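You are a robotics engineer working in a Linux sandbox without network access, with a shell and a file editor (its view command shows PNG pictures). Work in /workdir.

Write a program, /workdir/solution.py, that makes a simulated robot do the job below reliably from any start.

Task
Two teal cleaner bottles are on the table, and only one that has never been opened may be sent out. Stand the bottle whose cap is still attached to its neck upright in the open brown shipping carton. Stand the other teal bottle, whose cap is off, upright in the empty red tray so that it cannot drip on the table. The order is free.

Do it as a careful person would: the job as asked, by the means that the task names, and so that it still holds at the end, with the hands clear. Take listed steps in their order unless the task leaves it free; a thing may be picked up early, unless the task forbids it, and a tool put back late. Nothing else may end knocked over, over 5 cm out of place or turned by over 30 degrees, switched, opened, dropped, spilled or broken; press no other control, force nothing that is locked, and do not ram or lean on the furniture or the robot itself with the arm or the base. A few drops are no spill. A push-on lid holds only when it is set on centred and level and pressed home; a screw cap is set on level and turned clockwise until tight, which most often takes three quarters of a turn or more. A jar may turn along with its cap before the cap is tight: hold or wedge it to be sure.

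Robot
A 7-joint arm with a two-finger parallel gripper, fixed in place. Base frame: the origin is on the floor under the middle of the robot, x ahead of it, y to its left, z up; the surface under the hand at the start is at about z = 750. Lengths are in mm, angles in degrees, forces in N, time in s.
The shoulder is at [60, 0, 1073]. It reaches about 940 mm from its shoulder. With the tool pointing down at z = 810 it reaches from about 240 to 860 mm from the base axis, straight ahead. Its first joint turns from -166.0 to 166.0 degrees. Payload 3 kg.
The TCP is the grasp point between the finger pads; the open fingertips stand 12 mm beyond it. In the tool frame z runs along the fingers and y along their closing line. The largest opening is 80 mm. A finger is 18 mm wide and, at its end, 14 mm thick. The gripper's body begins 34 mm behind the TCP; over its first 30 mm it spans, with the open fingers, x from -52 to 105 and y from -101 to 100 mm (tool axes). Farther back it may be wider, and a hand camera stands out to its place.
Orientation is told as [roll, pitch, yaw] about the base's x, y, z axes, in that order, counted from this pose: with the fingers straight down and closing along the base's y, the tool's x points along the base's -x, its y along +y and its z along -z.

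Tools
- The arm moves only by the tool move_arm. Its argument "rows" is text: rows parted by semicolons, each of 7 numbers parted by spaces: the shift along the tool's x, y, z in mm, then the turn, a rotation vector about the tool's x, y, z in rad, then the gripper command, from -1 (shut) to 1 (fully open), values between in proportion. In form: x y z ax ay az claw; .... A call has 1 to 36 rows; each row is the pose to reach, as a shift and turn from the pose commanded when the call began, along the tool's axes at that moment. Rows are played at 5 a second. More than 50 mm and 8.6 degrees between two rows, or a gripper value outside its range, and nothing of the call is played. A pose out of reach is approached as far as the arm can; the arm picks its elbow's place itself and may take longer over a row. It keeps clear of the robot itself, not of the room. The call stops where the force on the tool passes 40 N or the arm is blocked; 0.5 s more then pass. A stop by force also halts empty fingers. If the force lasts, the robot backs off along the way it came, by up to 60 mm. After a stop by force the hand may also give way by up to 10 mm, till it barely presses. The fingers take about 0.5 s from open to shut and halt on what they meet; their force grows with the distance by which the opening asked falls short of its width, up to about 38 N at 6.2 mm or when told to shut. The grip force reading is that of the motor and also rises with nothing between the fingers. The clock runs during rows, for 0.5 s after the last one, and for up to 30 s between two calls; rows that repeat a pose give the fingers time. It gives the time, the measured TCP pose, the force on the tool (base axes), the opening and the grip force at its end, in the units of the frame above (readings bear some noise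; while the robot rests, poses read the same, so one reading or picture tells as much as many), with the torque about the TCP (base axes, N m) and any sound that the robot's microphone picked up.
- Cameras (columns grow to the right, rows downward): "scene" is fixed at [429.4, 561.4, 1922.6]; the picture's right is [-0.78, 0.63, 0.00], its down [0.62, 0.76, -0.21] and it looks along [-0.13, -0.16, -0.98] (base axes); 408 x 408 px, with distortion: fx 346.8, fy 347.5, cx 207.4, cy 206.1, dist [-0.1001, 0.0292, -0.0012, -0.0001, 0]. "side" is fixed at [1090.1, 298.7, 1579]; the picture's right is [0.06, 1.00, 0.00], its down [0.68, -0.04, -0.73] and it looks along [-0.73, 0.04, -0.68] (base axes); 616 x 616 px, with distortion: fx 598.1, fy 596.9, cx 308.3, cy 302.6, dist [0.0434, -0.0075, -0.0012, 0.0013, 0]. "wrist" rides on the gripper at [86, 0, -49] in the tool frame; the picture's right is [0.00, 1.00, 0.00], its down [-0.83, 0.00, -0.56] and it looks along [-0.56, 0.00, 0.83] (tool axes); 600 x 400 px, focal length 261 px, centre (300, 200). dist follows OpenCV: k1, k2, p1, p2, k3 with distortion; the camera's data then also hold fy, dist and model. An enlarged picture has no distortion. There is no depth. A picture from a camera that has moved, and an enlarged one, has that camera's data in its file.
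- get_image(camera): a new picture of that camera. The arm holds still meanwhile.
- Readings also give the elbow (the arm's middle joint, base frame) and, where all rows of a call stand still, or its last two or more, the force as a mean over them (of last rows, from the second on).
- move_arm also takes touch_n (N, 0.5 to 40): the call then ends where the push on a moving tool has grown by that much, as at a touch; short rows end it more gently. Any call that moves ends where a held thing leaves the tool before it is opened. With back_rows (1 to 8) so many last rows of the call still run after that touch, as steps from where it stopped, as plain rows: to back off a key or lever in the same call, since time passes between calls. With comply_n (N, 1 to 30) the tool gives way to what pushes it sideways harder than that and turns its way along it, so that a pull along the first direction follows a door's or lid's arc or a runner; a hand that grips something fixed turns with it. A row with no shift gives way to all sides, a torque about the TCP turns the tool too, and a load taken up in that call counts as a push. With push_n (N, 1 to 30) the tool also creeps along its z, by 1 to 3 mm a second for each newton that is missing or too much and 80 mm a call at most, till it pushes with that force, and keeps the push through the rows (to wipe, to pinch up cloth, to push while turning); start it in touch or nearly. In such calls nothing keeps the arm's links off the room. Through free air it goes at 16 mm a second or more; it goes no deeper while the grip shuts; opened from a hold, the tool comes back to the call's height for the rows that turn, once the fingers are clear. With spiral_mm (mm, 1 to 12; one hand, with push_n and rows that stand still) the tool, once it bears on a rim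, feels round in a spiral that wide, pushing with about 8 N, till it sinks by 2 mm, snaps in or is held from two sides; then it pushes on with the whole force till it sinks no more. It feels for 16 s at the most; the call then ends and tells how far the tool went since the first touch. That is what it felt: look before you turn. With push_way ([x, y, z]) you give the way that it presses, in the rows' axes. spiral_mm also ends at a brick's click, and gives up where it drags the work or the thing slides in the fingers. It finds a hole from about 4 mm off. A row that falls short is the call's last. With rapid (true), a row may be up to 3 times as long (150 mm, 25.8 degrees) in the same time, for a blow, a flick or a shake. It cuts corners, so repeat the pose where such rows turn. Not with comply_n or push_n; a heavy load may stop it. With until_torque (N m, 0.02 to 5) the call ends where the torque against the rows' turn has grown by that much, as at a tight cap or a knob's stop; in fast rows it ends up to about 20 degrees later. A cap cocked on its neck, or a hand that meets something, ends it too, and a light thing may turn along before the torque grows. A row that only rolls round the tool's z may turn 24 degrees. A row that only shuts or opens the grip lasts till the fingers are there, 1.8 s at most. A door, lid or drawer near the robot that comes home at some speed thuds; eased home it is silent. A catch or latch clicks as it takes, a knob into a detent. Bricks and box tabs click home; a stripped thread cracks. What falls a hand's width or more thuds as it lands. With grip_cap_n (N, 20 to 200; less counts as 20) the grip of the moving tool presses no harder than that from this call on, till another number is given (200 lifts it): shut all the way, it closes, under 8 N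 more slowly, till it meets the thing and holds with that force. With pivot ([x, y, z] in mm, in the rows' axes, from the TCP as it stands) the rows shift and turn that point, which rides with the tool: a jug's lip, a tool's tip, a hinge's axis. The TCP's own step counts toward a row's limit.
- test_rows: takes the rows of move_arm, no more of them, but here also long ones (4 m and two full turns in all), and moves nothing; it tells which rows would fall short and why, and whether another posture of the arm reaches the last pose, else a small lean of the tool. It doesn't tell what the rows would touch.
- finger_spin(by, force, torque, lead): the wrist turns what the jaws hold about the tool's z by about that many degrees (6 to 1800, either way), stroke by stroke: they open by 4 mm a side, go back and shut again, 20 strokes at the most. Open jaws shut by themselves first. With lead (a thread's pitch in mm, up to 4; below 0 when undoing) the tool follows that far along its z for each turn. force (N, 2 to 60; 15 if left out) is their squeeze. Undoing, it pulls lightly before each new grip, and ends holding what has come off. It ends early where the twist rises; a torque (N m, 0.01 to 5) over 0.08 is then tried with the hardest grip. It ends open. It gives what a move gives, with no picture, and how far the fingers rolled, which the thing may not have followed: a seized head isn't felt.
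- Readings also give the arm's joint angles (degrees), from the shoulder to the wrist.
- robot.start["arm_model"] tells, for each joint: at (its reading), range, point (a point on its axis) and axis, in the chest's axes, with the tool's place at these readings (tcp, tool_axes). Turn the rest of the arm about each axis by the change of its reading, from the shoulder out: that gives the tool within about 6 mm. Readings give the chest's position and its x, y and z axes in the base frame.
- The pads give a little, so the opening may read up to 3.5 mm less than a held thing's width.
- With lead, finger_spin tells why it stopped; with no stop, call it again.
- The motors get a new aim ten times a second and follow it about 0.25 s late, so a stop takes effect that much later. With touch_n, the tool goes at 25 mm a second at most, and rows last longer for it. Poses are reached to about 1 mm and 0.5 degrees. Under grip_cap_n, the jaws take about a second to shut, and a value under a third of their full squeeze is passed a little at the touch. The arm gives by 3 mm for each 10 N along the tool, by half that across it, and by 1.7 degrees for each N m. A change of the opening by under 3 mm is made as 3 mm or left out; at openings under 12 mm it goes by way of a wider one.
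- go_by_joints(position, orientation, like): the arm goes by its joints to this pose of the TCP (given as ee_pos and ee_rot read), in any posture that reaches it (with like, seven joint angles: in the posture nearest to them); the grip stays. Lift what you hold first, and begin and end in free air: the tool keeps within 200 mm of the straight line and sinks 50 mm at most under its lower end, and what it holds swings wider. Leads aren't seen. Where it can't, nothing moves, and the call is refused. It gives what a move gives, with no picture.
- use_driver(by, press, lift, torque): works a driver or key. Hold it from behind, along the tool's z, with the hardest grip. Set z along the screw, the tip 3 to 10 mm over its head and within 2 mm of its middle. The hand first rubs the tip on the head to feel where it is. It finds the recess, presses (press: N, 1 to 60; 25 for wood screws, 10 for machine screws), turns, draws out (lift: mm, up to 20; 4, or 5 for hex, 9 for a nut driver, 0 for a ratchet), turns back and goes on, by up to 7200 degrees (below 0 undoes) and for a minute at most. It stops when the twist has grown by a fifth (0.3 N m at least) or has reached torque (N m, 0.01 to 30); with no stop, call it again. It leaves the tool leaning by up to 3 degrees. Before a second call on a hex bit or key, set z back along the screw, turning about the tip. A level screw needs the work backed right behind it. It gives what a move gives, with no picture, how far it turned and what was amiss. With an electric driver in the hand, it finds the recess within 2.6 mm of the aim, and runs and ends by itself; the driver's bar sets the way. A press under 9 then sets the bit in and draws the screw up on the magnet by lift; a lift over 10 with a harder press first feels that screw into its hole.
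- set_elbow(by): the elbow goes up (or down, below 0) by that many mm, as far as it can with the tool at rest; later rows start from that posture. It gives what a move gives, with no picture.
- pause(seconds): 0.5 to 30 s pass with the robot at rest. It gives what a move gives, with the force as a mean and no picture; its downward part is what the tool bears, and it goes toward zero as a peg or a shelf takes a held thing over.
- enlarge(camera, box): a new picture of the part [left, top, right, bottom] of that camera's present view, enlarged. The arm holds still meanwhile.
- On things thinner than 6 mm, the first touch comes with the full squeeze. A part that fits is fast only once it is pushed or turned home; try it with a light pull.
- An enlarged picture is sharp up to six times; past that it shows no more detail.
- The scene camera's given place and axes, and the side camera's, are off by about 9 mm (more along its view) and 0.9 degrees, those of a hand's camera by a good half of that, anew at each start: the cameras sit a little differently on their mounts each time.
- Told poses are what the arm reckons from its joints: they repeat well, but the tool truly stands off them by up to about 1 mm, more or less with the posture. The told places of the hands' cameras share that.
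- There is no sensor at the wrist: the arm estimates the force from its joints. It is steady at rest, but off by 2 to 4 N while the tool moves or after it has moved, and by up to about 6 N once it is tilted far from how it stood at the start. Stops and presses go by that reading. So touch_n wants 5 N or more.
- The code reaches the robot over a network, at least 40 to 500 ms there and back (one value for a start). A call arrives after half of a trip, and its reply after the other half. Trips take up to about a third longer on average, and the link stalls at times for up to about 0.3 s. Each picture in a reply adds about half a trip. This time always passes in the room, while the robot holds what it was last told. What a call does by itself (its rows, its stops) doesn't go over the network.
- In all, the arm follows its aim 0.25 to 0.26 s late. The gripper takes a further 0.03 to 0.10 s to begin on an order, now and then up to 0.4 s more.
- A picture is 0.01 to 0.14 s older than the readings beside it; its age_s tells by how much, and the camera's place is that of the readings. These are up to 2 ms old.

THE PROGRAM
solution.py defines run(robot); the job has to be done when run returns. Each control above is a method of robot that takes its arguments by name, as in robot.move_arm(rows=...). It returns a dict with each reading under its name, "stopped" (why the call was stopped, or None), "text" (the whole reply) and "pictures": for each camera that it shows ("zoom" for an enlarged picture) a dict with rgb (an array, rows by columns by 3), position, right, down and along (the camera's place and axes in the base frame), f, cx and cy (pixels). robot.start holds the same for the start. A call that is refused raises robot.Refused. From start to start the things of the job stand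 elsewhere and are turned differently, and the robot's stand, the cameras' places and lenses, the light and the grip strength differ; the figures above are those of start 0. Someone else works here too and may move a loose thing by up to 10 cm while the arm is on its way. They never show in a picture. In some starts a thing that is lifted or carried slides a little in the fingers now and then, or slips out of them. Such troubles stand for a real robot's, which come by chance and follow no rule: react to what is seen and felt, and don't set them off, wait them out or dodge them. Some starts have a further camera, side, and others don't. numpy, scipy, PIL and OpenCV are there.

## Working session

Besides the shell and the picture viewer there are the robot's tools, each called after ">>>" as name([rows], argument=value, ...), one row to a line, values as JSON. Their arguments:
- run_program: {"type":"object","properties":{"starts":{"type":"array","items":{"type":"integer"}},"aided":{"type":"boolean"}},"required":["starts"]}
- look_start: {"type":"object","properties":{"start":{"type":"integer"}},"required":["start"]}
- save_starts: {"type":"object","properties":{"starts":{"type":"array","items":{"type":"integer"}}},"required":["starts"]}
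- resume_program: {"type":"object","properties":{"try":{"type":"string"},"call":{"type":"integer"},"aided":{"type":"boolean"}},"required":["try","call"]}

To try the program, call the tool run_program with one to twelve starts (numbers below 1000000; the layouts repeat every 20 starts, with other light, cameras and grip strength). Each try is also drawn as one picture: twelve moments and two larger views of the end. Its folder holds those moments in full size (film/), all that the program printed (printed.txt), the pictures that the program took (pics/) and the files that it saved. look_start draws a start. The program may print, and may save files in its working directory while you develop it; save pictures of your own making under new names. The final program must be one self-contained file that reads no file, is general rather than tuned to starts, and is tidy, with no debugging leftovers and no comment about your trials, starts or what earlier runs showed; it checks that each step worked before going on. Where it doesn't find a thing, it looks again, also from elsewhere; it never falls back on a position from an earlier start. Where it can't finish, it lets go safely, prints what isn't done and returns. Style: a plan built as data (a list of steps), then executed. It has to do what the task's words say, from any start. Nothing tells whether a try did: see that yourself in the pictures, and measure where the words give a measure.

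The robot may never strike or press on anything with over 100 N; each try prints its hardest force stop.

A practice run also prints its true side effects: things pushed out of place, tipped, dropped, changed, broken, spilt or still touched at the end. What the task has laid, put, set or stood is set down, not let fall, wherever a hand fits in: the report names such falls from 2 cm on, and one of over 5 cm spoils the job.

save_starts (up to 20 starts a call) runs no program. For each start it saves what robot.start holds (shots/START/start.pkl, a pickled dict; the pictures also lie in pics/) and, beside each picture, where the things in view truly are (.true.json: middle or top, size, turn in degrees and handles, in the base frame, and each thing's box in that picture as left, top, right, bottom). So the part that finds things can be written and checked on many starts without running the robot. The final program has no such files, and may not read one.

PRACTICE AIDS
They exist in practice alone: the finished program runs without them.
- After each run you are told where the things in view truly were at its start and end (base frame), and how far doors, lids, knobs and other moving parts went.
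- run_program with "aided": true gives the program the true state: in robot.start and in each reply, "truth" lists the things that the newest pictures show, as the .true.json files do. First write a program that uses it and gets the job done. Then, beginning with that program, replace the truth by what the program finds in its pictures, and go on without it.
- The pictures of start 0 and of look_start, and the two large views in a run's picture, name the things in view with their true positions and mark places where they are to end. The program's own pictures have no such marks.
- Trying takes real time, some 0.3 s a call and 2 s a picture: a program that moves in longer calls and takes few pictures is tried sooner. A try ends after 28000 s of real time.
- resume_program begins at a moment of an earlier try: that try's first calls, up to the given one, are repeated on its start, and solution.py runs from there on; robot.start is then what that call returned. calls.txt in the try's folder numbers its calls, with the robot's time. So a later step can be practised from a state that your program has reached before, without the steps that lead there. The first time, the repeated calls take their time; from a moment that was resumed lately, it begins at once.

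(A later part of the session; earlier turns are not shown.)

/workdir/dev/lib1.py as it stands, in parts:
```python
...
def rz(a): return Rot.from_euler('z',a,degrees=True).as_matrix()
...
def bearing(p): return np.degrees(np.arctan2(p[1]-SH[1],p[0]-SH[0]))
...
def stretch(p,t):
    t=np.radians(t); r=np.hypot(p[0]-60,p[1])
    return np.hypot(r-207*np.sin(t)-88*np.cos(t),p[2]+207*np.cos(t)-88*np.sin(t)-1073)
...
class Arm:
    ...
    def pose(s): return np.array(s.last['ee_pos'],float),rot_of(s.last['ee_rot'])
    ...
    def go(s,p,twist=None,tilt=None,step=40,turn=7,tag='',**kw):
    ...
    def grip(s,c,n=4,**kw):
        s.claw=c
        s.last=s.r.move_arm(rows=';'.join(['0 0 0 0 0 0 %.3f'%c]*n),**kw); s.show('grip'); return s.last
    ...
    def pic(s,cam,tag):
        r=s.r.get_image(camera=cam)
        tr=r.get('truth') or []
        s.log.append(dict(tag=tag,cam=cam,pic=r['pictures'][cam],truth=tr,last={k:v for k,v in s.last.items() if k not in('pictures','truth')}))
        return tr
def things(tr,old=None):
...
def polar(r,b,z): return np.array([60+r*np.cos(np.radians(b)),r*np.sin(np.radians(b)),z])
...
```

>>> run_program(starts=[8,9,10,12,13,15,16,17,18,19], aided=true)

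```text
start 8: the program ran to its end; ended at 80 s after 46 calls; force stops 0; side effects: none; picture: runs/007_start8/film.png
truly, at the start (base frame, mm): cleaner bottle middle [423.0, 443.0, 874.0], turned -38.0 degrees; shipping carton top [582.0, 299.0, 752.0], turned 124.0 degrees; cleaner bottle middle [338.0, 577.0, 874.0], turned 145.0 degrees; outgoing post tray top [112.0, 755.0, 752.0], turned -92.0 degrees; shipping carton back flap middle [493.0, 239.0, 891.0], turned to 115.0 degrees (shut 0.0, open 130.0); lid middle [423.0, 443.0, 989.0], turned -38.0 degrees; shipping carton middle [582.0, 299.0, 800.0], turned 124.0 degrees; shipping carton front flap middle [670.0, 359.0, 891.0], turned to 115.0 degrees (shut 0.0, open 130.0)
truly, at the end (base frame, mm): cleaner bottle middle [581.0, 301.0, 877.0], turned -59.0 degrees; shipping carton top [582.0, 299.0, 752.0], turned 124.0 degrees; cleaner bottle middle [113.0, 754.0, 878.0], turned 167.0 degrees; outgoing post tray middle [112.0, 755.0, 775.0], turned 178.0 degrees
truly, parts that move: shipping carton back flap turns from 0 (shut) to 130 (open) degrees: 115 at the start, 115 to 115 on the way, 115 at the end; shipping carton front flap turns from 0 (shut) to 130 (open) degrees: 115 at the start, 115 to 115 on the way, 115 at the end; adding machine zero key slides from 0 (shut) to 3 (open) mm: -0 at the start, -0 to -0 on the way, -0 at the end; adding machine total key slides from 0 (shut) to 3 (open) mm: -0 at the start, -0 to -0 on the way, -0 at the end; postal scale tare key slides from 0 (shut) to 3 (open) mm: -0 at the start, -0 to -0 on the way, -0 at the end
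set capped z 990.0 tilt 0 lift 205
set open z 990.7 tilt 5 lift 80

start 9: the program ran to its end; ended at 71 s after 46 calls; force stops 0; side effects: none; picture: runs/007_start9/film.png
truly, at the start (base frame, mm): cleaner bottle middle [450.0, 437.0, 874.0], turned -167.0 degrees; shipping carton top [559.0, 245.0, 752.0], turned -62.0 degrees; cleaner bottle middle [279.0, 501.0, 874.0], turned 124.0 degrees; outgoing post tray top [27.0, 762.0, 752.0], turned -65.0 degrees; lid middle [450.0, 437.0, 989.0], turned -167.0 degrees; shipping carton front flap middle [464.0, 195.0, 891.0], turned to 115.0 degrees (shut 0.0, open 130.0); lid middle [283.0, 707.0, 762.0], turned -135.0 degrees; paper roll middle [438.0, 658.0, 778.0], turned -135.0 degrees; shipping carton middle [559.0, 245.0, 800.0], turned -62.0 degrees; shipping carton back flap middle [653.0, 294.0, 891.0], turned to 115.0 degrees (shut 0.0, open 130.0)
truly, at the end (base frame, mm): cleaner bottle middle [557.0, 246.0, 877.0], turned 171.0 degrees; shipping carton top [559.0, 245.0, 752.0], turned -62.0 degrees; cleaner bottle middle [28.0, 760.0, 878.0], turned 150.0 degrees; outgoing post tray top [27.0, 762.0, 752.0], turned -65.0 degrees; outgoing post tray middle [27.0, 762.0, 775.0], turned -155.0 degrees
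truly, parts that move: shipping carton front flap turns from 0 (shut) to 130 (open) degrees: 115 at the start, 115 to 115 on the way, 115 at the end; shipping carton back flap turns from 0 (shut) to 130 (open) degrees: 115 at the start, 115 to 115 on the way, 115 at the end; adding machine zero key slides from 0 (shut) to 3 (open) mm: -0 at the start, -0 to -0 on the way, -0 at the end; adding machine total key slides from 0 (shut) to 3 (open) mm: -0 at the start, -0 to -0 on the way, -0 at the end; adding machine one key slides from 0 (shut) to 3 (open) mm: -0 at the start, -0 to -0 on the way, -0 at the end; postal scale tare key slides from 0 (shut) to 3 (open) mm: -0 at the start, -0 to -0 on the way, -0 at the end
set capped z 989.8 tilt 0 lift 205
set open z 990.6 tilt 5 lift 80

start 10: the program ran to its end; ended at 80 s after 46 calls; force stops 0; side effects: none; picture: runs/007_start10/film.png
truly, at the start (base frame, mm): cleaner bottle middle [473.0, 385.0, 874.0], turned 57.0 degrees; shipping carton top [682.0, 107.0, 752.0], turned -57.0 degrees; cleaner bottle middle [410.0, 492.0, 874.0], turned 77.0 degrees; outgoing post tray top [109.0, 721.0, 752.0], turned 137.0 degrees; lid middle [473.0, 385.0, 989.0], turned 57.0 degrees; shipping carton front flap middle [593.0, 49.0, 891.0], turned to 115.0 degrees (shut 0.0, open 130.0); shipping carton back flap middle [772.0, 165.0, 891.0], turned to 115.0 degrees (shut 0.0, open 130.0); shipping carton middle [682.0, 107.0, 800.0], turned -57.0 degrees
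truly, at the end (base frame, mm): cleaner bottle middle [683.0, 106.0, 877.0], turned 24.0 degrees; cleaner bottle middle [109.0, 721.0, 878.0], turned 108.0 degrees; outgoing post tray top [109.0, 721.0, 752.0], turned 137.0 degrees; outgoing post tray middle [109.0, 721.0, 775.0], turned 47.0 degrees
truly, parts that move: shipping carton front flap turns from 0 (shut) to 130 (open) degrees: 115 at the start, 115 to 115 on the way, 115 at the end; shipping carton back flap turns from 0 (shut) to 130 (open) degrees: 115 at the start, 115 to 115 on the way, 115 at the end; adding machine total key slides from 0 (shut) to 3 (open) mm: -0 at the start, -0 to -0 on the way, -0 at the end; adding machine zero key slides from 0 (shut) to 3 (open) mm: -0 at the start, -0 to -0 on the way, -0 at the end; adding machine plus key slides from 0 (shut) to 3 (open) mm: -0 at the start, -0 to -0 on the way, -0 at the end; heavy stapler lever turns from 0 (shut) to 32 (open) degrees: -0 at the start, -0 to -0 on the way, -0 at the end; postal scale tare key slides from 0 (shut) to 3 (open) mm: -0 at the start, -0 to -0 on the way, -0 at the end
set capped z 989.9 tilt 0 lift 205
set open z 991.2 tilt 0 lift 80

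start 12: the program ran to its end; ended at 123 s after 92 calls; force stops 0; side effects: none; picture: runs/007_start12/film.png
truly, at the start (base frame, mm): cleaner bottle middle [414.0, 402.0, 874.0], turned 94.0 degrees; shipping carton top [583.0, 255.0, 752.0], turned 131.0 degrees; cleaner bottle middle [326.0, 531.0, 874.0], turned 76.0 degrees; outgoing post tray top [54.0, 825.0, 752.0], turned 176.0 degrees; lid middle [414.0, 402.0, 989.0], turned 94.0 degrees
truly, at the end (base frame, mm): cleaner bottle middle [582.0, 257.0, 877.0], turned 72.0 degrees; shipping carton top [583.0, 255.0, 752.0], turned 131.0 degrees; cleaner bottle middle [55.0, 825.0, 878.0], turned 103.0 degrees; outgoing post tray top [54.0, 825.0, 752.0], turned 176.0 degrees
truly, parts that move: shipping carton back flap turns from 0 (shut) to 130 (open) degrees: 115 at the start, 115 to 115 on the way, 115 at the end; shipping carton front flap turns from 0 (shut) to 130 (open) degrees: 115 at the start, 115 to 115 on the way, 115 at the end; adding machine total key slides from 0 (shut) to 3 (open) mm: -0 at the start, -0 to -0 on the way, -0 at the end; postal scale tare key slides from 0 (shut) to 3 (open) mm: -0 at the start, -0 to -0 on the way, -0 at the end; postal scale power key slides from 0 (shut) to 3 (open) mm: -0 at the start, -0 to -0 on the way, -0 at the end
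set capped z 990.4 tilt 0 lift 205
LOST open after 1.3 s at [ 0.  0. 66.] [326. 530. 874.  76.   0.]
LOST open after 3.0 s at [-44.  47.  79.] [305. 551. 874.  79.   0.]
LOST open after 4.4 s at [-130.  142.   80.] [198. 669. 874.  91.   0.]
set open z 992.6 tilt 25 lift 80

start 13: the program ran to its end; ended at 98 s after 60 calls; force stops 0; side effects: none; picture: runs/007_start13/film.png
truly, at the start (base frame, mm): cleaner bottle middle [620.0, 354.0, 874.0], turned 114.0 degrees; shipping carton top [740.0, 197.0, 752.0], turned 52.0 degrees; cleaner bottle middle [334.0, 660.0, 874.0], turned -147.0 degrees; outgoing post tray top [40.0, 838.0, 752.0], turned 137.0 degrees; lid middle [620.0, 354.0, 989.0], turned 114.0 degrees; shipping carton back flap middle [657.0, 263.0, 891.0], turned to 115.0 degrees (shut 0.0, open 130.0)
truly, at the end (base frame, mm): cleaner bottle middle [740.0, 197.0, 877.0], turned 98.0 degrees; shipping carton top [740.0, 197.0, 752.0], turned 52.0 degrees; cleaner bottle middle [40.0, 838.0, 878.0], turned -118.0 degrees; outgoing post tray top [40.0, 838.0, 752.0], turned 137.0 degrees
truly, parts that move: shipping carton back flap turns from 0 (shut) to 130 (open) degrees: 115 at the start, 115 to 115 on the way, 115 at the end; shipping carton front flap turns from 0 (shut) to 130 (open) degrees: 115 at the start, 115 to 115 on the way, 115 at the end; adding machine zero key slides from 0 (shut) to 3 (open) mm: -0 at the start, -0 to -0 on the way, -0 at the end; adding machine total key slides from 0 (shut) to 3 (open) mm: -0 at the start, -0 to -0 on the way, -0 at the end; adding machine plus key slides from 0 (shut) to 3 (open) mm: -0 at the start, -0 to -0 on the way, -0 at the end; heavy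 stapler lever turns from 0 (shut) to 32 (open) degrees: -0 at the start, -0 to -0 on the way, -0 at the end; postal scale tare key slides from 0 (shut) to 3 (open) mm: -0 at the start, -0 to -0 on the way, -0 at the end
set capped z 989.5 tilt 5 lift 205
LOST open after 1.4 s at [-0.  0. 58.] [ 338.  658.  874. -146.    0.]
set open z 992.8 tilt 30 lift 80

start 15: the program ran to its end; ended at 77 s after 46 calls; force stops 0; side effects: none; picture: runs/007_start15/film.png
truly, at the start (base frame, mm): cleaner bottle middle [409.0, 449.0, 874.0], turned 139.0 degrees; shipping carton top [684.0, 272.0, 752.0], turned 103.0 degrees; cleaner bottle middle [344.0, 587.0, 874.0], turned -20.0 degrees; outgoing post tray top [211.0, 751.0, 752.0], turned 138.0 degrees; lid middle [409.0, 449.0, 989.0], turned 139.0 degrees
truly, at the end (base frame, mm): cleaner bottle middle [685.0, 270.0, 877.0], turned 111.0 degrees; shipping carton top [684.0, 272.0, 752.0], turned 103.0 degrees; cleaner bottle middle [209.0, 750.0, 878.0], turned -7.0 degrees; outgoing post tray top [211.0, 751.0, 752.0], turned 138.0 degrees; outgoing post tray middle [211.0, 751.0, 775.0], turned 48.0 degrees
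truly, parts that move: shipping carton back flap turns from 0 (shut) to 130 (open) degrees: 115 at the start, 115 to 115 on the way, 115 at the end; shipping carton front flap turns from 0 (shut) to 130 (open) degrees: 115 at the start, 115 to 115 on the way, 115 at the end; adding machine zero key slides from 0 (shut) to 3 (open) mm: -0 at the start, -0 to -0 on the way, -0 at the end; adding machine total key slides from 0 (shut) to 3 (open) mm: -0 at the start, -0 to -0 on the way, -0 at the end; adding machine one key slides from 0 (shut) to 3 (open) mm: -0 at the start, -0 to -0 on the way, -0 at the end; postal scale tare key slides from 0 (shut) to 3 (open) mm: -0 at the start, -0 to -0 on the way, -0 at the end
set capped z 990.5 tilt 0 lift 205
set open z 991.0 tilt 10 lift 80

start 16: the program ran to its end; ended at 77 s after 46 calls; force stops 0; side effects: none; picture: runs/007_start16/film.png
truly, at the start (base frame, mm): cleaner bottle middle [436.0, 445.0, 874.0], turned 168.0 degrees; shipping carton top [612.0, 261.0, 752.0], turned -65.0 degrees; cleaner bottle middle [258.0, 595.0, 874.0], turned -114.0 degrees; outgoing post tray top [62.0, 834.0, 752.0], turned -23.0 degrees; shipping carton front flap middle [515.0, 216.0, 891.0], turned to 115.0 degrees (shut 0.0, open 130.0); lid middle [436.0, 445.0, 989.0], turned 168.0 degrees; shipping carton back flap middle [708.0, 306.0, 891.0], turned to 115.0 degrees (shut 0.0, open 130.0); shipping carton middle [612.0, 261.0, 800.0], turned -65.0 degrees; ink pad middle [764.0, 396.0, 756.0], turned -45.0 degrees
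truly, at the end (base frame, mm): cleaner bottle middle [614.0, 261.0, 877.0], turned 143.0 degrees; shipping carton top [612.0, 261.0, 752.0], turned -65.0 degrees; cleaner bottle middle [62.0, 833.0, 878.0], turned -93.0 degrees; outgoing post tray top [62.0, 834.0, 752.0], turned -23.0 degrees
truly, parts that move: shipping carton front flap turns from 0 (shut) to 130 (open) degrees: 115 at the start, 115 to 115 on the way, 115 at the end; shipping carton back flap turns from 0 (shut) to 130 (open) degrees: 115 at the start, 115 to 115 on the way, 115 at the end; adding machine zero key slides from 0 (shut) to 3 (open) mm: -0 at the start, -0 to -0 on the way, -0 at the end; adding machine total key slides from 0 (shut) to 3 (open) mm: -0 at the start, -0 to -0 on the way, -0 at the end; postal scale tare key slides from 0 (shut) to 3 (open) mm: -0 at the start, -0 to -0 on the way, -0 at the end; postal scale power key slides from 0 (shut) to 3 (open) mm: -0 at the start, -0 to -0 on the way, -0 at the end
set capped z 989.8 tilt 0 lift 205
set open z 992.2 tilt 25 lift 80

start 17: the program ran to its end; ended at 74 s after 46 calls; force stops 0; side effects: none; picture: runs/007_start17/film.png
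truly, at the start (base frame, mm): cleaner bottle middle [479.0, 398.0, 874.0], turned 77.0 degrees; shipping carton top [637.0, 223.0, 752.0], turned 36.0 degrees; cleaner bottle middle [341.0, 594.0, 874.0], turned -147.0 degrees; outgoing post tray top [80.0, 834.0, 752.0], turned 157.0 degrees
truly, at the end (base frame, mm): cleaner bottle middle [637.0, 223.0, 877.0], turned 54.0 degrees; shipping carton top [637.0, 223.0, 752.0], turned 36.0 degrees; cleaner bottle middle [79.0, 834.0, 878.0], turned -124.0 degrees; outgoing post tray top [80.0, 834.0, 752.0], turned 157.0 degrees
truly, parts that move: shipping carton back flap turns from 0 (shut) to 130 (open) degrees: 115 at the start, 115 to 115 on the way, 115 at the end; shipping carton front flap turns from 0 (shut) to 130 (open) degrees: 115 at the start, 115 to 115 on the way, 115 at the end; adding machine zero key slides from 0 (shut) to 3 (open) mm: -0 at the start, -0 to -0 on the way, -0 at the end; adding machine total key slides from 0 (shut) to 3 (open) mm: -0 at the start, -0 to -0 on the way, -0 at the end; heavy stapler lever turns from 0 (shut) to 32 (open) degrees: -0 at the start, -0 to -0 on the way, -0 at the end; postal scale tare key slides from 0 (shut) to 3 (open) mm: -0 at the start, -0 to -0 on the way, -0 at the end; postal scale power key slides from 0 (shut) to 3 (open) mm: -0 at the start, -0 to -0 on the way, -0 at the end
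set capped z 990.1 tilt 0 lift 205
set open z 991.2 tilt 25 lift 80

start 18: the program ran to its end; ended at 67 s after 46 calls; force stops 0; side effects: none; picture: runs/007_start18/film.png
truly, at the start (base frame, mm): cleaner bottle middle [416.0, 322.0, 874.0], turned -113.0 degrees; shipping carton top [622.0, 175.0, 752.0], turned 135.0 degrees; cleaner bottle middle [305.0, 462.0, 874.0], turned 158.0 degrees; outgoing post tray top [144.0, 687.0, 752.0], turned -29.0 degrees; lid middle [416.0, 322.0, 989.0], turned -113.0 degrees; outgoing post tray middle [144.0, 687.0, 775.0], turned -119.0 degrees
truly, at the end (base frame, mm): cleaner bottle middle [621.0, 176.0, 877.0], turned -138.0 degrees; shipping carton top [622.0, 175.0, 752.0], turned 135.0 degrees; cleaner bottle middle [144.0, 686.0, 878.0], turned 178.0 degrees; outgoing post tray top [144.0, 687.0, 752.0], turned -29.0 degrees; outgoing post tray middle [144.0, 687.0, 775.0], turned -119.0 degrees
truly, parts that move: shipping carton back flap turns from 0 (shut) to 130 (open) degrees: 115 at the start, 115 to 115 on the way, 115 at the end; shipping carton front flap turns from 0 (shut) to 130 (open) degrees: 115 at the start, 115 to 115 on the way, 115 at the end; adding machine zero key slides from 0 (shut) to 3 (open) mm: -0 at the start, -0 to -0 on the way, -0 at the end; adding machine total key slides from 0 (shut) to 3 (open) mm: -0 at the start, -0 to -0 on the way, -0 at the end; adding machine one key slides from 0 (shut) to 3 (open) mm: -0 at the start, -0 to -0 on the way, -0 at the end; postal scale tare key slides from 0 (shut) to 3 (open) mm: -0 at the start, -0 to -0 on the way, -0 at the end
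set capped z 990.3 tilt 0 lift 205
set open z 991.4 tilt 0 lift 80

start 19: the program ran to its end; ended at 146 s after 90 calls; force stops 0; side effects: none; picture: runs/007_start19/film.png
truly, at the start (base frame, mm): cleaner bottle middle [374.0, 431.0, 874.0], turned 165.0 degrees; shipping carton top [614.0, 193.0, 752.0], turned -31.0 degrees; cleaner bottle middle [405.0, 542.0, 874.0], turned -51.0 degrees; outgoing post tray top [34.0, 766.0, 752.0], turned -118.0 degrees; lid middle [374.0, 431.0, 989.0], turned 165.0 degrees; shipping carton back flap middle [669.0, 285.0, 891.0], turned to 115.0 degrees (shut 0.0, open 130.0); shipping carton front flap middle [560.0, 101.0, 891.0], turned to 115.0 degrees (shut 0.0, open 130.0); shipping carton middle [614.0, 193.0, 800.0], turned -31.0 degrees; paper roll middle [474.0, 622.0, 778.0], turned -135.0 degrees
truly, at the end (base frame, mm): cleaner bottle middle [613.0, 192.0, 877.0], turned 131.0 degrees; shipping carton top [614.0, 193.0, 752.0], turned -31.0 degrees; cleaner bottle middle [32.0, 766.0, 878.0], turned -20.0 degrees; outgoing post tray top [35.0, 766.0, 752.0], turned -118.0 degrees; outgoing post tray middle [35.0, 766.0, 775.0], turned 152.0 degrees
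truly, parts that move: shipping carton back flap turns from 0 (shut) to 130 (open) degrees: 115 at the start, 115 to 115 on the way, 115 at the end; shipping carton front flap turns from 0 (shut) to 130 (open) degrees: 115 at the start, 115 to 115 on the way, 115 at the end; adding machine zero key slides from 0 (shut) to 3 (open) mm: -0 at the start, -0 to -0 on the way, -0 at the end; adding machine total key slides from 0 (shut) to 3 (open) mm: -0 at the start, -0 to -0 on the way, -0 at the end; heavy stapler lever turns from 0 (shut) to 32 (open) degrees: -0 at the start, -0 to -0 on the way, -0 at the end; postal scale tare key slides from 0 (shut) to 3 (open) mm: -0 at the start, -0 to -0 on the way, -0 at the end; postal scale power key slides from 0 (shut) to 3 (open) mm: -0 at the start, -0 to -0 on the way, -0 at the end
set capped z 990.4 tilt 0 lift 205
LOST open after 1.6 s at [-0. -0. 61.] [404. 543. 874. -52.   0.]
LOST open after 3.7 s at [-78.  46.  80.] [356. 566. 875. -48.   2.]
LOST open after 1.5 s at [ 0. -0. 62.] [354. 571. 874. -49.   0.]
set open z 991.2 tilt 10 lift 80
```

```bash
cd /workdir/dev; cat > cal_test.py <<'E'
import pickle,glob,cv2,numpy as np,time,itertools,sys
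from scipy.optimize import least_squares
from scipy.spatial.transform import Rotation as Rot
def axes(p): return np.array([p['right'],p['down'],p['along']],float).T
def calibrate(pics):
    sift=cv2.SIFT_create(1500,contrastThreshold=0.02)
    mask=np.full((400,600),255,np.uint8); mask[270:,:230]=0; mask[270:,370:]=0
    F=[]
    for p in pics:
        k,d=sift.detectAndCompute(cv2.cvtColor(p['rgb'],cv2.COLOR_RGB2GRAY),mask)
        uv=np.array([x.pt for x in k])+OFF
        r=np.c_[(uv[:,0]-p['cx'])/p['f'],(uv[:,1]-p['cy'])/p['f'],np.ones(len(uv))]
        F.append((r/np.linalg.norm(r,axis=1)[:,None],d))
    pairs=[]
    for i,j in itertools.combinations(range(len(pics)),2):
        m=[(a.queryIdx,a.trainIdx) for a,b in cv2.BFMatcher().knnMatch(F[i][1],F[j][1],k=2) if a.distance<0.78*b.distance]
        if m: m=np.array(m); pairs.append([i,j,F[i][0][m[:,0]],F[j][0][m[:,1]]])
    def gaps(x):
        out=[]
        Rc=Rot.from_rotvec(np.radians(x[3:])).as_matrix()
        for i,j,a,b in pairs:
            Ai,Aj=axes(pics[i]),axes(pics[j])
            base=pics[j]['position']+Aj@x[:3]-pics[i]['position']-Ai@x[:3]
            base=base/np.linalg.norm(base)
            u,v=a@(Ai@Rc).T,b@(Aj@Rc).T
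            nu,nv=np.cross(base,u),np.cross(base,v)
            out.append(261*(nu*v).sum(1)/np.sqrt((nu**2).sum(1)+(nv**2).sum(1)+1e-4))
        return out
    x=np.zeros(6)
    for gate in (12,3,1.5):
        keep=np.abs(np.concatenate(gaps(x)))<gate
        s=least_squares(lambda x:np.r_[np.concatenate(gaps(x))[keep],x[:3]/3*PW,x[3:]/.35*PW],x,loss='soft_l1',f_scale=0.5,x_scale=[3,3,3,.3,.3,.3]); x=s.x
    g=np.concatenate(gaps(x))[keep]
    return x,keep.sum(),np.sqrt((g**2).mean())
OFF=0.5;PW=1
if __name__=='__main__':
  for f in sorted(glob.glob('../runs/00[47]_*/log.pkl')):
    L=pickle.load(open(f,'rb'))
    t=time.time()
    x,n,r=calibrate([l['pic'] for l in L if l['tag'] in('cal0','cal1','cal2','carton')])
    x2,n2,r2=calibrate([l['pic'] for l in L if l['tag'] in('cal0','cal1','cal2','carton','tray','capped_check','open_check','open_above')])
    print(f[8:20],np.round(x,2),n,round(r,2),'|',np.round(x2-x,2),n2,round(r2,2),round(time.time()-t,1))
E
python3 cal_test.py
```

```text
004_start1/l [-4.75 -3.06  1.4  -0.13  0.08  0.18] 152 0.43 | [-0.77 -0.35 -1.21 -0.01  0.06 -0.08] 427 0.48 0.9
004_start2/l [-2.65  3.55  5.63 -0.02 -0.33 -0.17] 126 0.42 | [ 1.5   4.67 -5.67  0.18 -0.05 -0.08] 496 0.47 0.9
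004_start20/ [ -3.42   1.28 -14.87  -0.04  -0.36  -0.53] 88 0.46 | [ 1.13  3.13 -0.09  0.18 -0.08 -0.03] 227 0.54 0.8
004_start3/l [-0.5  -0.79  0.29 -0.17 -0.07 -0.  ] 100 0.51 | [-0.37  0.5  -1.07 -0.01  0.05 -0.03] 449 0.54 1.0
004_start4/l [-1.63  1.44  3.49 -0.35 -0.5  -0.13] 81 0.44 | [-0.33  0.67 -1.35 -0.03  0.03  0.02] 254 0.47 0.8
004_start5/l [ 3.13 -3.85  1.32  0.07 -0.06 -0.45] 108 0.6 | [-1.   -2.23  0.56 -0.    0.04  0.15] 306 0.62 0.9
004_start6/l [ 1.92  1.   -3.94  0.22 -0.67  0.54] 134 0.49 | [-0.    1.92 -3.06 -0.01  0.02  0.05] 435 0.49 0.9
004_start7/l [-1.55 -1.31 -0.32 -0.03  0.24  0.33] 93 0.49 | [-0.25  0.58 -1.09  0.04  0.02  0.03] 824 0.5 1.0
007_start10/ [-0.46 -1.3  -5.92  0.19 -0.13 -0.27] 84 0.51 | [ 1.96 -3.35 -1.18 -0.11 -0.15 -0.04] 296 0.49 1.0
007_start12/ [-2.32 -3.79 -0.98 -0.09 -0.3   0.19] 114 0.51 | [ 0.9  -0.49 -2.08 -0.11 -0.03  0.  ] 2205 0.53 1.7
007_start13/ [ 1.62 -1.34  1.17 -0.    0.01  0.12] 67 0.51 | [-0.09 -1.48  1.22 -0.03 -0.01  0.1 ] 426 0.54 1.0
007_start15/ [-5.23  1.76  0.81 -0.16  0.52 -0.18] 84 0.69 | [ 6.49  0.67 -2.45  0.17 -0.42 -0.1 ] 299 0.54 0.8
007_start16/ [-0.74 -2.52 -0.72  0.27  0.22  0.16] 80 0.55 | [-1.91 -1.82  0.63  0.01  0.09  0.03] 284 0.46 0.7
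007_start17/ [ 1.82  2.58  0.88  0.28 -0.3  -0.38] 123 0.51 | [-1.53  0.04  0.36  0.03  0.05  0.19] 422 0.5 0.9
007_start18/ [ 0.75  0.55  0.01 -0.38  0.35 -0.26] 107 0.54 | [ 2.17  1.24 -0.17  0.03 -0.16  0.02] 269 0.59 0.7
007_start19/ [-0.8   0.6  -2.42 -0.2   0.14  0.  ] 74 0.59 | [ 2.25  2.45 -1.69  0.03 -0.12 -0.02] 1772 0.56 1.4
007_start8/l [ 0.99 -1.42  5.83 -0.23 -0.78  0.2 ] 138 0.4 | [ 0.42  1.1  -1.11 -0.03 -0.03  0.13] 450 0.48 1.0
007_start9/l [-5.21 -8.76  3.45 -0.02 -0.69 -0.57] 109 0.55 | [ 0.51 -1.37 -0.02 -0.11 -0.03  0.05] 337 0.53 0.9
```

```bash
cd /workdir/dev; cat > data.py <<'E'
import pickle,glob,json,numpy as np,cv2
def axes(p): return np.array([p['right'],p['down'],p['along']],float).T
def project(p,P):
    c=(np.asarray(P,float)-p['position'])@axes(p)
    x,y=c[...,0]/c[...,2],c[...,1]/c[...,2]
    if 'dist' in p:
        k1,k2,p1,p2,k3=p['dist']; r=x*x+y*y; s=1+k1*r+k2*r*r+k3*r**3
        x,y=x*s+2*p1*x*y+p2*(r+2*x*x),y*s+p1*(r+2*y*y)+2*p2*x*y
    return np.stack([p['f']*x+p['cx'],p.get('fy',p['f'])*y+p['cy']],-1)
def parse(tr):
    o={}
    bs=[t for t in tr if t['name']=='cleaner bottle']
    for t in tr:
        if 'top' in t: o['carton' if 'carton' in t['name'] else 'tray']=np.r_[t['top'][:2],750,t['yaw'],0]
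    if len(bs)==2:
        for n,b in zip(('capped','open'),bs): o[n]=np.r_[b['centre'],b['yaw'],b['tilt']]
    return o
def runs(pat='../runs/00[347]_*/log.pkl'):
    for f in sorted(glob.glob(pat)):
        L=pickle.load(open(f,'rb')); o={}
        for l in L:
            o=dict(o); o.update(parse(l['truth'])); l['o']=o
        yield f.split('/')[-2],L
E
cat > col.py <<'E'
from data import *
def patch(p,P,r=3):
    u,v=np.round(project(p,P)).astype(int)
    h,w=p['rgb'].shape[:2]
    if not(r<=u<w-r and r<=v<h-r): return None
    return np.median(p['rgb'][v-r:v+r+1,u-r:u+r+1].reshape(-1,3),0)
def hs(c):
    if c is None: return '     -      '
    h=cv2.cvtColor(np.float32(c/255)[None,None],cv2.COLOR_RGB2HSV)[0,0]
    return '%3d %.2f %.2f'%((h[0]+30)%360-30,h[1],h[2])
print('carton floor | flap1 | flap2 | carpet | tray | table | cap | shoulder | gain')
for n,L in runs():
    l=[x for x in L if x['tag']=='carton'][0]; o=l['o']; p=l['pic']
    t=[x for x in L if x['tag']=='tray'][0]['pic']; c=[x for x in L if x['tag']=='capped_above'][0]['pic'];d=[x for x in L if x['tag']=='open_above'][0]['pic']
    a=np.radians(o['carton'][3]); ny=np.array([-np.sin(a),np.cos(a),0])
    C=o['carton'][:3]
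    print(n[4:].ljust(8),' | '.join(hs(x) for x in [patch(p,C),patch(p,C+ny*108+[0,0,140]),patch(p,C-ny*108+[0,0,140]),patch(t,[-50,450,0]),patch(t,o['tray'][:3]),patch(c,o['capped'][:3]+[20,-50,-124]),patch(c,o['capped'][:3]+[0,0,127]),patch(d,o['open'][:3]+[0,0,124])]))
E
python3 col.py
```

```text
carton floor | flap1 | flap2 | carpet | tray | table | cap | shoulder | gain
start0    29 0.47 0.65 |  27 0.65 0.39 |  33 0.43 0.77 |  38 0.46 0.29 |   9 0.75 0.62 | 176 0.67 0.49 | 177 0.62 0.53 | 167 0.75 0.08
start11   31 0.36 0.78 |  31 0.35 0.78 |  27 0.61 0.43 |   7 0.66 0.65 |   8 0.69 0.69 | 184 0.72 0.54 | 184 0.58 0.61 | 179 0.44 0.07
start14   28 0.42 0.78 |  28 0.45 0.75 |  27 0.57 0.49 |  33 0.48 0.28 |   9 0.74 0.63 | 175 0.76 0.32 | 179 0.54 0.63 | 167 0.38 0.05
start1    28 0.44 0.69 |  28 0.47 0.65 |  28 0.55 0.49 |  36 0.46 0.26 |   9 0.76 0.55 |  50 0.18 0.29 | 179 0.60 0.51 | 167 0.83 0.05
start2    32 0.42 0.68 |  32 0.42 0.67 |  28 0.65 0.33 |  38 0.44 0.30 |  10 0.75 0.66 | 177 0.73 0.41 | 179 0.59 0.58 |  36 0.30 0.17
start20   30 0.47 0.72 |  27 0.69 0.38 |  31 0.47 0.74 |  37 0.51 0.33 |  10 0.76 0.73 | 169 0.65 0.42 | 173 0.58 0.60 | 162 0.70 0.08
start3    31 0.44 0.66 |  32 0.44 0.67 |  26 0.68 0.31 |  37 0.50 0.24 |  10 0.78 0.53 | 173 0.73 0.31 | 177 0.59 0.50 | 167 0.91 0.04
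start4    30 0.46 0.70 |  29 0.48 0.67 |  28 0.63 0.42 |  37 0.51 0.25 |  10 0.79 0.53 | 175 0.71 0.43 | 176 0.61 0.51 | 161 0.83 0.05
start5    30 0.43 0.72 |  27 0.53 0.55 |  28 0.48 0.65 |  34 0.46 0.31 |   9 0.78 0.44 |  41 0.15 0.42 | 177 0.57 0.57 | 167 0.56 0.04
start6    29 0.49 0.70 |  33 0.46 0.75 |  26 0.71 0.37 |  36 0.54 0.30 |  10 0.77 0.64 | 116 0.15 0.42 | 171 0.57 0.49 | 167 0.91 0.04
start7    28 0.46 0.63 |  29 0.46 0.62 |  24 0.70 0.27 |  34 0.47 0.27 |   9 0.76 0.57 | 176 0.70 0.36 | 177 0.59 0.51 | 169 0.86 0.03
start10   32 0.44 0.82 |  32 0.46 0.81 |  27 0.63 0.52 |  34 0.53 0.36 |  10 0.71 0.76 |  36 0.11 0.80 | 172 0.55 0.59 | 164 0.74 0.11
start12   30 0.40 0.69 |  28 0.61 0.38 |  31 0.42 0.68 |  38 0.44 0.27 |   9 0.75 0.60 |  65 0.07 0.58 | 180 0.59 0.55 | 169 0.50 0.09
start13   29 0.44 0.77 |  29 0.46 0.74 |  27 0.59 0.44 |  33 0.41 0.37 |   9 0.76 0.60 |  38 0.22 0.36 | 179 0.61 0.57 | 179 0.80 0.02
start15   30 0.45 0.64 |  29 0.54 0.48 |  29 0.49 0.60 |  37 0.36 0.38 |  10 0.75 0.55 | 176 0.73 0.40 | 177 0.59 0.52 | 172 1.00 0.03
start16   30 0.44 0.73 |  29 0.47 0.70 |  27 0.58 0.53 |  34 0.48 0.35 |   9 0.76 0.69 | 175 0.67 0.47 | 176 0.58 0.57 | 179 0.83 0.02
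start17   28 0.49 0.80 |  28 0.50 0.80 |  24 0.72 0.39 |  30 0.54 0.31 |  10 0.79 0.62 |  35 0.35 0.22 | 171 0.55 0.52 | 169 1.00 0.02
start18   29 0.44 0.71 |  27 0.65 0.36 |  29 0.45 0.69 |  41 0.11 0.69 |   9 0.76 0.56 |  44 0.07 0.64 | 178 0.61 0.46 | 174 1.00 0.05
start19   29 0.42 0.76 |  30 0.40 0.79 |  25 0.64 0.41 |  32 0.45 0.30 |   8 0.75 0.64 | 180 0.68 0.46 | 180 0.57 0.53 | 169 0.86 0.05
start8    28 0.45 0.80 |  27 0.62 0.47 |  29 0.47 0.76 |  35 0.48 0.34 |   9 0.77 0.70 | 176 0.68 0.46 | 177 0.59 0.59 | 170 0.59 0.09
start9    30 0.42 0.78 |  29 0.43 0.75 |  28 0.55 0.51 |  37 0.45 0.31 |   9 0.72 0.66 | 179 0.65 0.47 | 180 0.62 0.59 | 176 0.74 0.11
```

```bash
cd /workdir/dev; cat > exp3.py <<'E'
def job(a,robot):
    o=things(robot.start['truth']); 
    rng=np.random.default_rng(int(robot.start['ee_pos'][0]*10+robot.start['ee_pos'][1]*1000))
    p=a.pose()[0]
    a.go([p[0],p[1],1180],tag='rise')
    b=bearing((o['capped']+o['open'])/2)
    a.go(polar(520,b,1250),-15,34,tag='cal')
    for name,dest,half in (('capped','carton',(120,90)),('open','tray',(130,75))):
        if o[name][4]>5: continue
        d=o[name][:2]-o[dest][:2]; L=np.linalg.norm(d); u=d/L
        loc=rz(-o[dest][3])[:2,:2]@u
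        rim=min(half[0]/abs(loc[0]),half[1]/abs(loc[1]))
        lift=(205 if abs(loc[1])*(120+55)>abs(loc[0])*45 else 125) if dest=='carton' else 72
        gz=987
        tilt=next(t for t in range(0,50,5) if stretch(np.r_[o[dest][:2],gz+lift],t)<685 or t==45)
        a.go(np.r_[o[name][:2],1130],-15,tilt,tag='above')
        a.go(np.r_[o[name][:2],gz],step=20,tag='down')
        a.grip(-1)
        a.go(np.r_[o[name][:2],gz+lift],step=20,tag='lift')
        at=rim+rng.uniform(-35,45)
        p0,R=a.pose(); n=int((L-at)/20); 
        rows=[np.r_[R.T@np.r_[-u*((L-at)*min(k,n)/n+20*max(0,k-n)),0],0,0,0,-1 if k<n else 1] for k in range(1,n+3)]
        a.last=robot.move_arm(rows=';'.join(' '.join('%.4f'%v for v in r) for r in rows)); a.claw=1
        a.last=robot.pause(seconds=2)
        p=a.pose()[0]
        o=things(a.pic('scene','lost'),o)
        print(name,'lift',lift,'beyond rim %.0f'%(at-rim),o[name],[l for l in a.last['text'].split('\n') if 'sound' in l or 'heard' in l])
        r=min(np.hypot(o[name][0]-60,o[name][1]),640); b=bearing(o[name])
        a.go(np.r_[p[:2],max(p[2],1100)])
        for db,dr,tl in ((0,-40,25),(-14,-40,34),(14,-40,34)):
            a.go(polar(r+dr,b+db,1200),-15,tl); o=things(a.pic('wrist','fallen_'+name),o)
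E
cat lib1.py exp3.py > ../solution.py
```

```text
(no output)
```

>>> run_program(starts=[1,2,4,5,6,8,9,15], aided=true)

```text
start 1: the program ran to its end; ended at 55 s after 31 calls; force stops 0; side effects: floor cleaner tipped; floor cleaner tipped; floor cleaner/cap was pushed out of place; floor cleaner was dropped, not set down; picture: runs/008_start1/film.png
truly, at the start (base frame, mm): cleaner bottle middle [558.0, 426.0, 874.0], turned 37.0 degrees; shipping carton top [656.0, 228.0, 752.0], turned -73.0 degrees; cleaner bottle middle [434.0, 605.0, 874.0], turned -33.0 degrees; outgoing post tray top [113.0, 769.0, 752.0], turned -4.0 degrees; shipping carton front flap middle [554.0, 197.0, 891.0], turned to 115.0 degrees (shut 0.0, open 130.0); lid middle [558.0, 426.0, 989.0], turned 37.0 degrees; shipping carton middle [656.0, 228.0, 800.0], turned -73.0 degrees; shipping carton back flap middle [758.0, 259.0, 891.0], turned to 115.0 degrees (shut 0.0, open 130.0)
truly, at the end (base frame, mm): cleaner bottle middle [673.0, 210.0, 827.0], turned 3.0 degrees; shipping carton top [656.0, 227.0, 752.0], turned -73.0 degrees; cleaner bottle middle [444.0, 668.0, 781.0], turned -75.0 degrees; outgoing post tray top [113.0, 769.0, 752.0], turned -4.0 degrees
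truly, parts that move: shipping carton front flap turns from 0 (shut) to 130 (open) degrees: 115 at the start, 115 to 115 on the way, 115 at the end; shipping carton back flap turns from 0 (shut) to 130 (open) degrees: 115 at the start, 115 to 115.3 on the way, 115.3 at the end; adding machine zero key slides from 0 (shut) to 3 (open) mm: -0 at the start, -0 to -0 on the way, -0 at the end; heavy stapler lever turns from 0 (shut) to 32 (open) degrees: -0 at the start, -0 to -0 on the way, -0 at the end; postal scale tare key slides from 0 (shut) to 3 (open) mm: -0 at the start, -0 to -0 on the way, -0 at the end
capped lift 125 beyond rim -10 [673. 210. 827.   3.  67.] ['heard: thud']
open lift 72 beyond rim 3 [444. 668. 781. -75.  90.] []

start 2: the program ran to its end; ended at 59 s after 31 calls; force stops 0; side effects: floor cleaner tipped; floor cleaner tipped; floor cleaner was dropped, not set down; picture: runs/008_start2/film.png
truly, at the start (base frame, mm): cleaner bottle middle [491.0, 494.0, 874.0], turned 132.0 degrees; shipping carton top [627.0, 336.0, 752.0], turned 46.0 degrees; cleaner bottle middle [373.0, 607.0, 874.0], turned 20.0 degrees; outgoing post tray top [132.0, 812.0, 752.0], turned 175.0 degrees; lid middle [491.0, 494.0, 989.0], turned 132.0 degrees
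truly, at the end (base frame, mm): cleaner bottle middle [650.0, 322.0, 875.0], turned 113.0 degrees; shipping carton top [613.0, 345.0, 752.0], turned 45.0 degrees; cleaner bottle middle [172.0, 857.0, 825.0], turned 15.0 degrees; outgoing post tray top [132.0, 808.0, 752.0], turned 174.0 degrees
truly, parts that move: shipping carton back flap turns from 0 (shut) to 130 (open) degrees: 115 at the start, 115 to 126.3 on the way, 126.3 at the end; shipping carton front flap turns from 0 (shut) to 130 (open) degrees: 115 at the start, 115 to 130 on the way, 130 at the end
capped lift 205 beyond rim -27 [650. 322. 875. 113.  41.] []
open lift 72 beyond rim -32 [172. 857. 825.  15.  69.] []

start 4: the program ran to its end; ended at 55 s after 31 calls; force stops 1, the hardest at 40 N; side effects: floor cleaner tipped; floor cleaner tipped; floor cleaner was dropped, not set down; floor cleaner was dropped, not set down; picture: runs/008_start4/film.png
truly, at the start (base frame, mm): cleaner bottle middle [479.0, 416.0, 874.0], turned -13.0 degrees; shipping carton top [684.0, 282.0, 752.0], turned -56.0 degrees; cleaner bottle middle [371.0, 650.0, 874.0], turned 155.0 degrees; outgoing post tray top [188.0, 769.0, 752.0], turned -39.0 degrees
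truly, at the end (base frame, mm): cleaner bottle middle [543.0, 589.0, 781.0], turned -142.0 degrees; shipping carton top [684.0, 282.0, 752.0], turned -56.0 degrees; cleaner bottle middle [155.0, 802.0, 811.0], turned -146.0 degrees; outgoing post tray top [178.0, 776.0, 752.0], turned -39.0 degrees
truly, parts that move: shipping carton front flap turns from 0 (shut) to 130 (open) degrees: 115 at the start, 115 to 115 on the way, 115 at the end; shipping carton back flap turns from 0 (shut) to 130 (open) degrees: 115 at the start, 115 to 115 on the way, 115 at the end; heavy stapler lever turns from 0 (shut) to 32 (open) degrees: -0 at the start, -0 to -0 on the way, -0 at the end
capped lift 205 beyond rim 7 [ 543.  589.  781. -142.   90.] []
open lift 72 beyond rim -24 [ 155.  802.  811. -146.   86.] []

start 5: the program ran to its end; ended at 53 s after 31 calls; force stops 0; side effects: floor cleaner tipped; floor cleaner on the floor; floor cleaner/cap on the floor; floor cleaner was dropped, not set down; floor cleaner was dropped, not set down; picture: runs/008_start5/film.png
truly, at the start (base frame, mm): cleaner bottle middle [541.0, 20.0, 874.0], turned -78.0 degrees; shipping carton top [567.0, -218.0, 752.0], turned 58.0 degrees; cleaner bottle middle [508.0, 332.0, 874.0], turned -134.0 degrees; outgoing post tray top [521.0, 597.0, 752.0], turned -87.0 degrees
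truly, at the end (base frame, mm): cleaner bottle middle [377.0, 102.0, 31.0], turned 81.0 degrees; shipping carton top [556.0, -208.0, 752.0], turned 70.0 degrees; cleaner bottle middle [511.0, 415.0, 874.0], turned -137.0 degrees; outgoing post tray top [521.0, 597.0, 752.0], turned -87.0 degrees; red electric guitar middle [160.0, 771.0, 1641.0], turned 0.0 degrees
truly, parts that move: shipping carton back flap turns from 0 (shut) to 130 (open) degrees: 115 at the start, 115 to 130 on the way, 130 at the end; shipping carton front flap turns from 0 (shut) to 130 (open) degrees: 115 at the start, 115 to 118 on the way, 118 at the end
capped lift 205 beyond rim 25 [377.  99.  31.  81.  90.] ['heard: thud, thud, thud, thud']
open lift 72 beyond rim 16 [ 512.  416.  875. -137.    1.] []

start 6: the program ran to its end; ended at 56 s after 31 calls; force stops 0; side effects: floor cleaner tipped; floor cleaner was dropped, not set down; floor cleaner was dropped, not set down; picture: runs/008_start6/film.png
truly, at the start (base frame, mm): cleaner bottle middle [370.0, 539.0, 874.0], turned -69.0 degrees; shipping carton top [610.0, 196.0, 752.0], turned 3.0 degrees; cleaner bottle middle [216.0, 629.0, 874.0], turned 29.0 degrees; outgoing post tray top [51.0, 764.0, 752.0], turned 60.0 degrees; lid middle [370.0, 539.0, 989.0], turned -69.0 degrees; lid middle [318.0, 672.0, 762.0], turned -135.0 degrees; paper roll middle [474.0, 622.0, 778.0], turned -135.0 degrees; shipping carton back flap middle [605.0, 303.0, 891.0], turned to 115.0 degrees (shut 0.0, open 130.0); staple strip middle [417.0, 686.0, 755.0], turned -45.0 degrees
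truly, at the end (base frame, mm): cleaner bottle middle [599.0, 193.0, 823.0], turned -49.0 degrees; shipping carton top [603.0, 207.0, 752.0], turned 11.0 degrees; cleaner bottle middle [144.0, 688.0, 874.0], turned 30.0 degrees; outgoing post tray top [51.0, 764.0, 752.0], turned 60.0 degrees
truly, parts that move: shipping carton back flap turns from 0 (shut) to 130 (open) degrees: 115 at the start, 115 to 128.5 on the way, 128.5 at the end; heavy stapler lever turns from 0 (shut) to 32 (open) degrees: -0 at the start, -0 to -0 on the way, -0 at the end; shipping carton front flap turns from 0 (shut) to 130 (open) degrees: 130 at the start, 130 to 130 on the way, 130 at the end; postal scale tare key slides from 0 (shut) to 3 (open) mm: -0 at the start, -0 to -0 on the way, -0 at the end
capped lift 205 beyond rim -30 [599. 193. 823. -49.  70.] []
open lift 72 beyond rim 25 [144. 688. 874.  30.   0.] []

start 8: the program ran to its end; ended at 59 s after 31 calls; force stops 0; side effects: floor cleaner tipped; floor cleaner tipped; floor cleaner/cap was pushed out of place; staple strip was pushed out of place; floor cleaner was dropped, not set down; floor cleaner was dropped, not set down; picture: runs/008_start8/film.png
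truly, at the start (base frame, mm): cleaner bottle middle [423.0, 443.0, 874.0], turned -38.0 degrees; shipping carton top [582.0, 299.0, 752.0], turned 124.0 degrees; cleaner bottle middle [338.0, 577.0, 874.0], turned 145.0 degrees; outgoing post tray top [112.0, 755.0, 752.0], turned -92.0 degrees; shipping carton back flap middle [493.0, 239.0, 891.0], turned to 115.0 degrees (shut 0.0, open 130.0); lid middle [423.0, 443.0, 989.0], turned -38.0 degrees; shipping carton middle [582.0, 299.0, 800.0], turned 124.0 degrees; shipping carton front flap middle [670.0, 359.0, 891.0], turned to 115.0 degrees (shut 0.0, open 130.0)
truly, at the end (base frame, mm): cleaner bottle middle [562.0, 254.0, 832.0], turned 14.0 degrees; shipping carton top [585.0, 291.0, 752.0], turned 125.0 degrees; cleaner bottle middle [373.0, 758.0, 787.0], turned 135.0 degrees; outgoing post tray top [111.0, 755.0, 752.0], turned -92.0 degrees
truly, parts that move: shipping carton back flap turns from 0 (shut) to 130 (open) degrees: 115 at the start, 115 to 115.9 on the way, 115.9 at the end; shipping carton front flap turns from 0 (shut) to 130 (open) degrees: 115 at the start, 115 to 115.5 on the way, 115.5 at the end
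capped lift 125 beyond rim -26 [562. 254. 832.  14.  70.] []
open lift 72 beyond rim 29 [373. 758. 787. 135.  87.] []

start 9: the program ran to its end; ended at 54 s after 31 calls; force stops 0; side effects: floor cleaner tipped; floor cleaner tipped; floor cleaner was dropped, not set down; picture: runs/008_start9/film.png
truly, at the start (base frame, mm): cleaner bottle middle [450.0, 437.0, 874.0], turned -167.0 degrees; shipping carton top [559.0, 245.0, 752.0], turned -62.0 degrees; cleaner bottle middle [279.0, 501.0, 874.0], turned 124.0 degrees; outgoing post tray top [27.0, 762.0, 752.0], turned -65.0 degrees; lid middle [450.0, 437.0, 989.0], turned -167.0 degrees; shipping carton front flap middle [464.0, 195.0, 891.0], turned to 115.0 degrees (shut 0.0, open 130.0); lid middle [283.0, 707.0, 762.0], turned -135.0 degrees; paper roll middle [438.0, 658.0, 778.0], turned -135.0 degrees; shipping carton middle [559.0, 245.0, 800.0], turned -62.0 degrees; shipping carton back flap middle [653.0, 294.0, 891.0], turned to 115.0 degrees (shut 0.0, open 130.0)
truly, at the end (base frame, mm): cleaner bottle middle [553.0, 221.0, 827.0], turned -150.0 degrees; shipping carton top [559.0, 244.0, 752.0], turned -62.0 degrees; cleaner bottle middle [-66.0, 208.0, 77.0], turned -79.0 degrees; outgoing post tray top [27.0, 762.0, 752.0], turned -65.0 degrees
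truly, parts that move: shipping carton front flap turns from 0 (shut) to 130 (open) degrees: 115 at the start, 115 to 115.5 on the way, 115.5 at the end; shipping carton back flap turns from 0 (shut) to 130 (open) degrees: 115 at the start, 115 to 115.2 on the way, 115.2 at the end
capped lift 125 beyond rim -18 [ 553.  221.  827. -150.   67.] ['heard: thud']
open lift 72 beyond rim 41 [-66. 208.  77. -79.  90.] ['heard: thud, thud']

start 15: the program ran to its end; ended at 57 s after 31 calls; force stops 0; side effects: floor cleaner tipped; floor cleaner tipped; floor cleaner was dropped, not set down; picture: runs/008_start15/film.png
truly, at the start (base frame, mm): cleaner bottle middle [409.0, 449.0, 874.0], turned 139.0 degrees; shipping carton top [684.0, 272.0, 752.0], turned 103.0 degrees; cleaner bottle middle [344.0, 587.0, 874.0], turned -20.0 degrees; outgoing post tray top [211.0, 751.0, 752.0], turned 138.0 degrees; lid middle [409.0, 449.0, 989.0], turned 139.0 degrees
truly, at the end (base frame, mm): cleaner bottle middle [671.0, 259.0, 824.0], turned 162.0 degrees; shipping carton top [683.0, 268.0, 752.0], turned 101.0 degrees; cleaner bottle middle [200.0, 774.0, 801.0], turned 45.0 degrees; outgoing post tray top [199.0, 761.0, 752.0], turned 138.0 degrees; red electric guitar middle [-291.0, 658.0, 1641.0], turned 45.0 degrees
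truly, parts that move: shipping carton back flap turns from 0 (shut) to 130 (open) degrees: 115 at the start, 115 to 130 on the way, 130 at the end; shipping carton front flap turns from 0 (shut) to 130 (open) degrees: 115 at the start, 115 to 116.5 on the way, 116.5 at the end
capped lift 205 beyond rim -34 [671. 259. 824. 162.  69.] []
open lift 72 beyond rim -17 [201. 775. 801.  46.  82.] []
```

```bash
cd /workdir/dev; cat > prof.py <<'E'
from data import *
import json
# rectify the open and the capped bottle onto the vertical plane through their axis, facing the camera
def rect(p,c,flip=False):
    d=np.r_[c[:2]-np.array(p['position'])[:2],0]; d/=np.linalg.norm(d); n=np.array([-d[1],d[0],0])
    s,z=np.meshgrid(np.arange(-65,65,1/3),np.arange(262,-10,-1/3))
    uv=project(p,np.r_[c[:2],750]+s[...,None]*n+z[...,None]*[0,0,1]).astype(np.float32)
    im=cv2.remap(p['rgb'][:,:,::-1].copy(),uv[...,0]-.5,uv[...,1]-.5,cv2.INTER_CUBIC)
    for k in range(0,261,20):
        cv2.line(im,(0,(262-k)*3),(30,(262-k)*3),(0,255,255),1); cv2.putText(im,str(k),(0,(262-k)*3-2),0,.4,(0,255,255))
    for k in range(-60,61,10): cv2.line(im,((65+k)*3,0),((65+k)*3,10),(0,255,255),1)
    return im
ims=[]
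for name in ('007_wrist',):
    p=json.load(open(f'../runs/002_start0/pics/{name}.json')); p['rgb']=cv2.imread(f'../runs/002_start0/pics/{name}.png')[:,:,::-1]; p['position']=np.array(p['position'])
    ims+= [rect(p,np.array([471,427])),rect(p,np.array([355,526]))]
p=pickle.load(open('../shots/5/start.pkl','rb'))['pictures']['side']
ims+=[rect(p,np.array([541,20])),rect(p,np.array([508,332]))]
cv2.imwrite('../view/a.png',np.hstack(ims))
E
python3 prof.py
```

```text
(no output)
```

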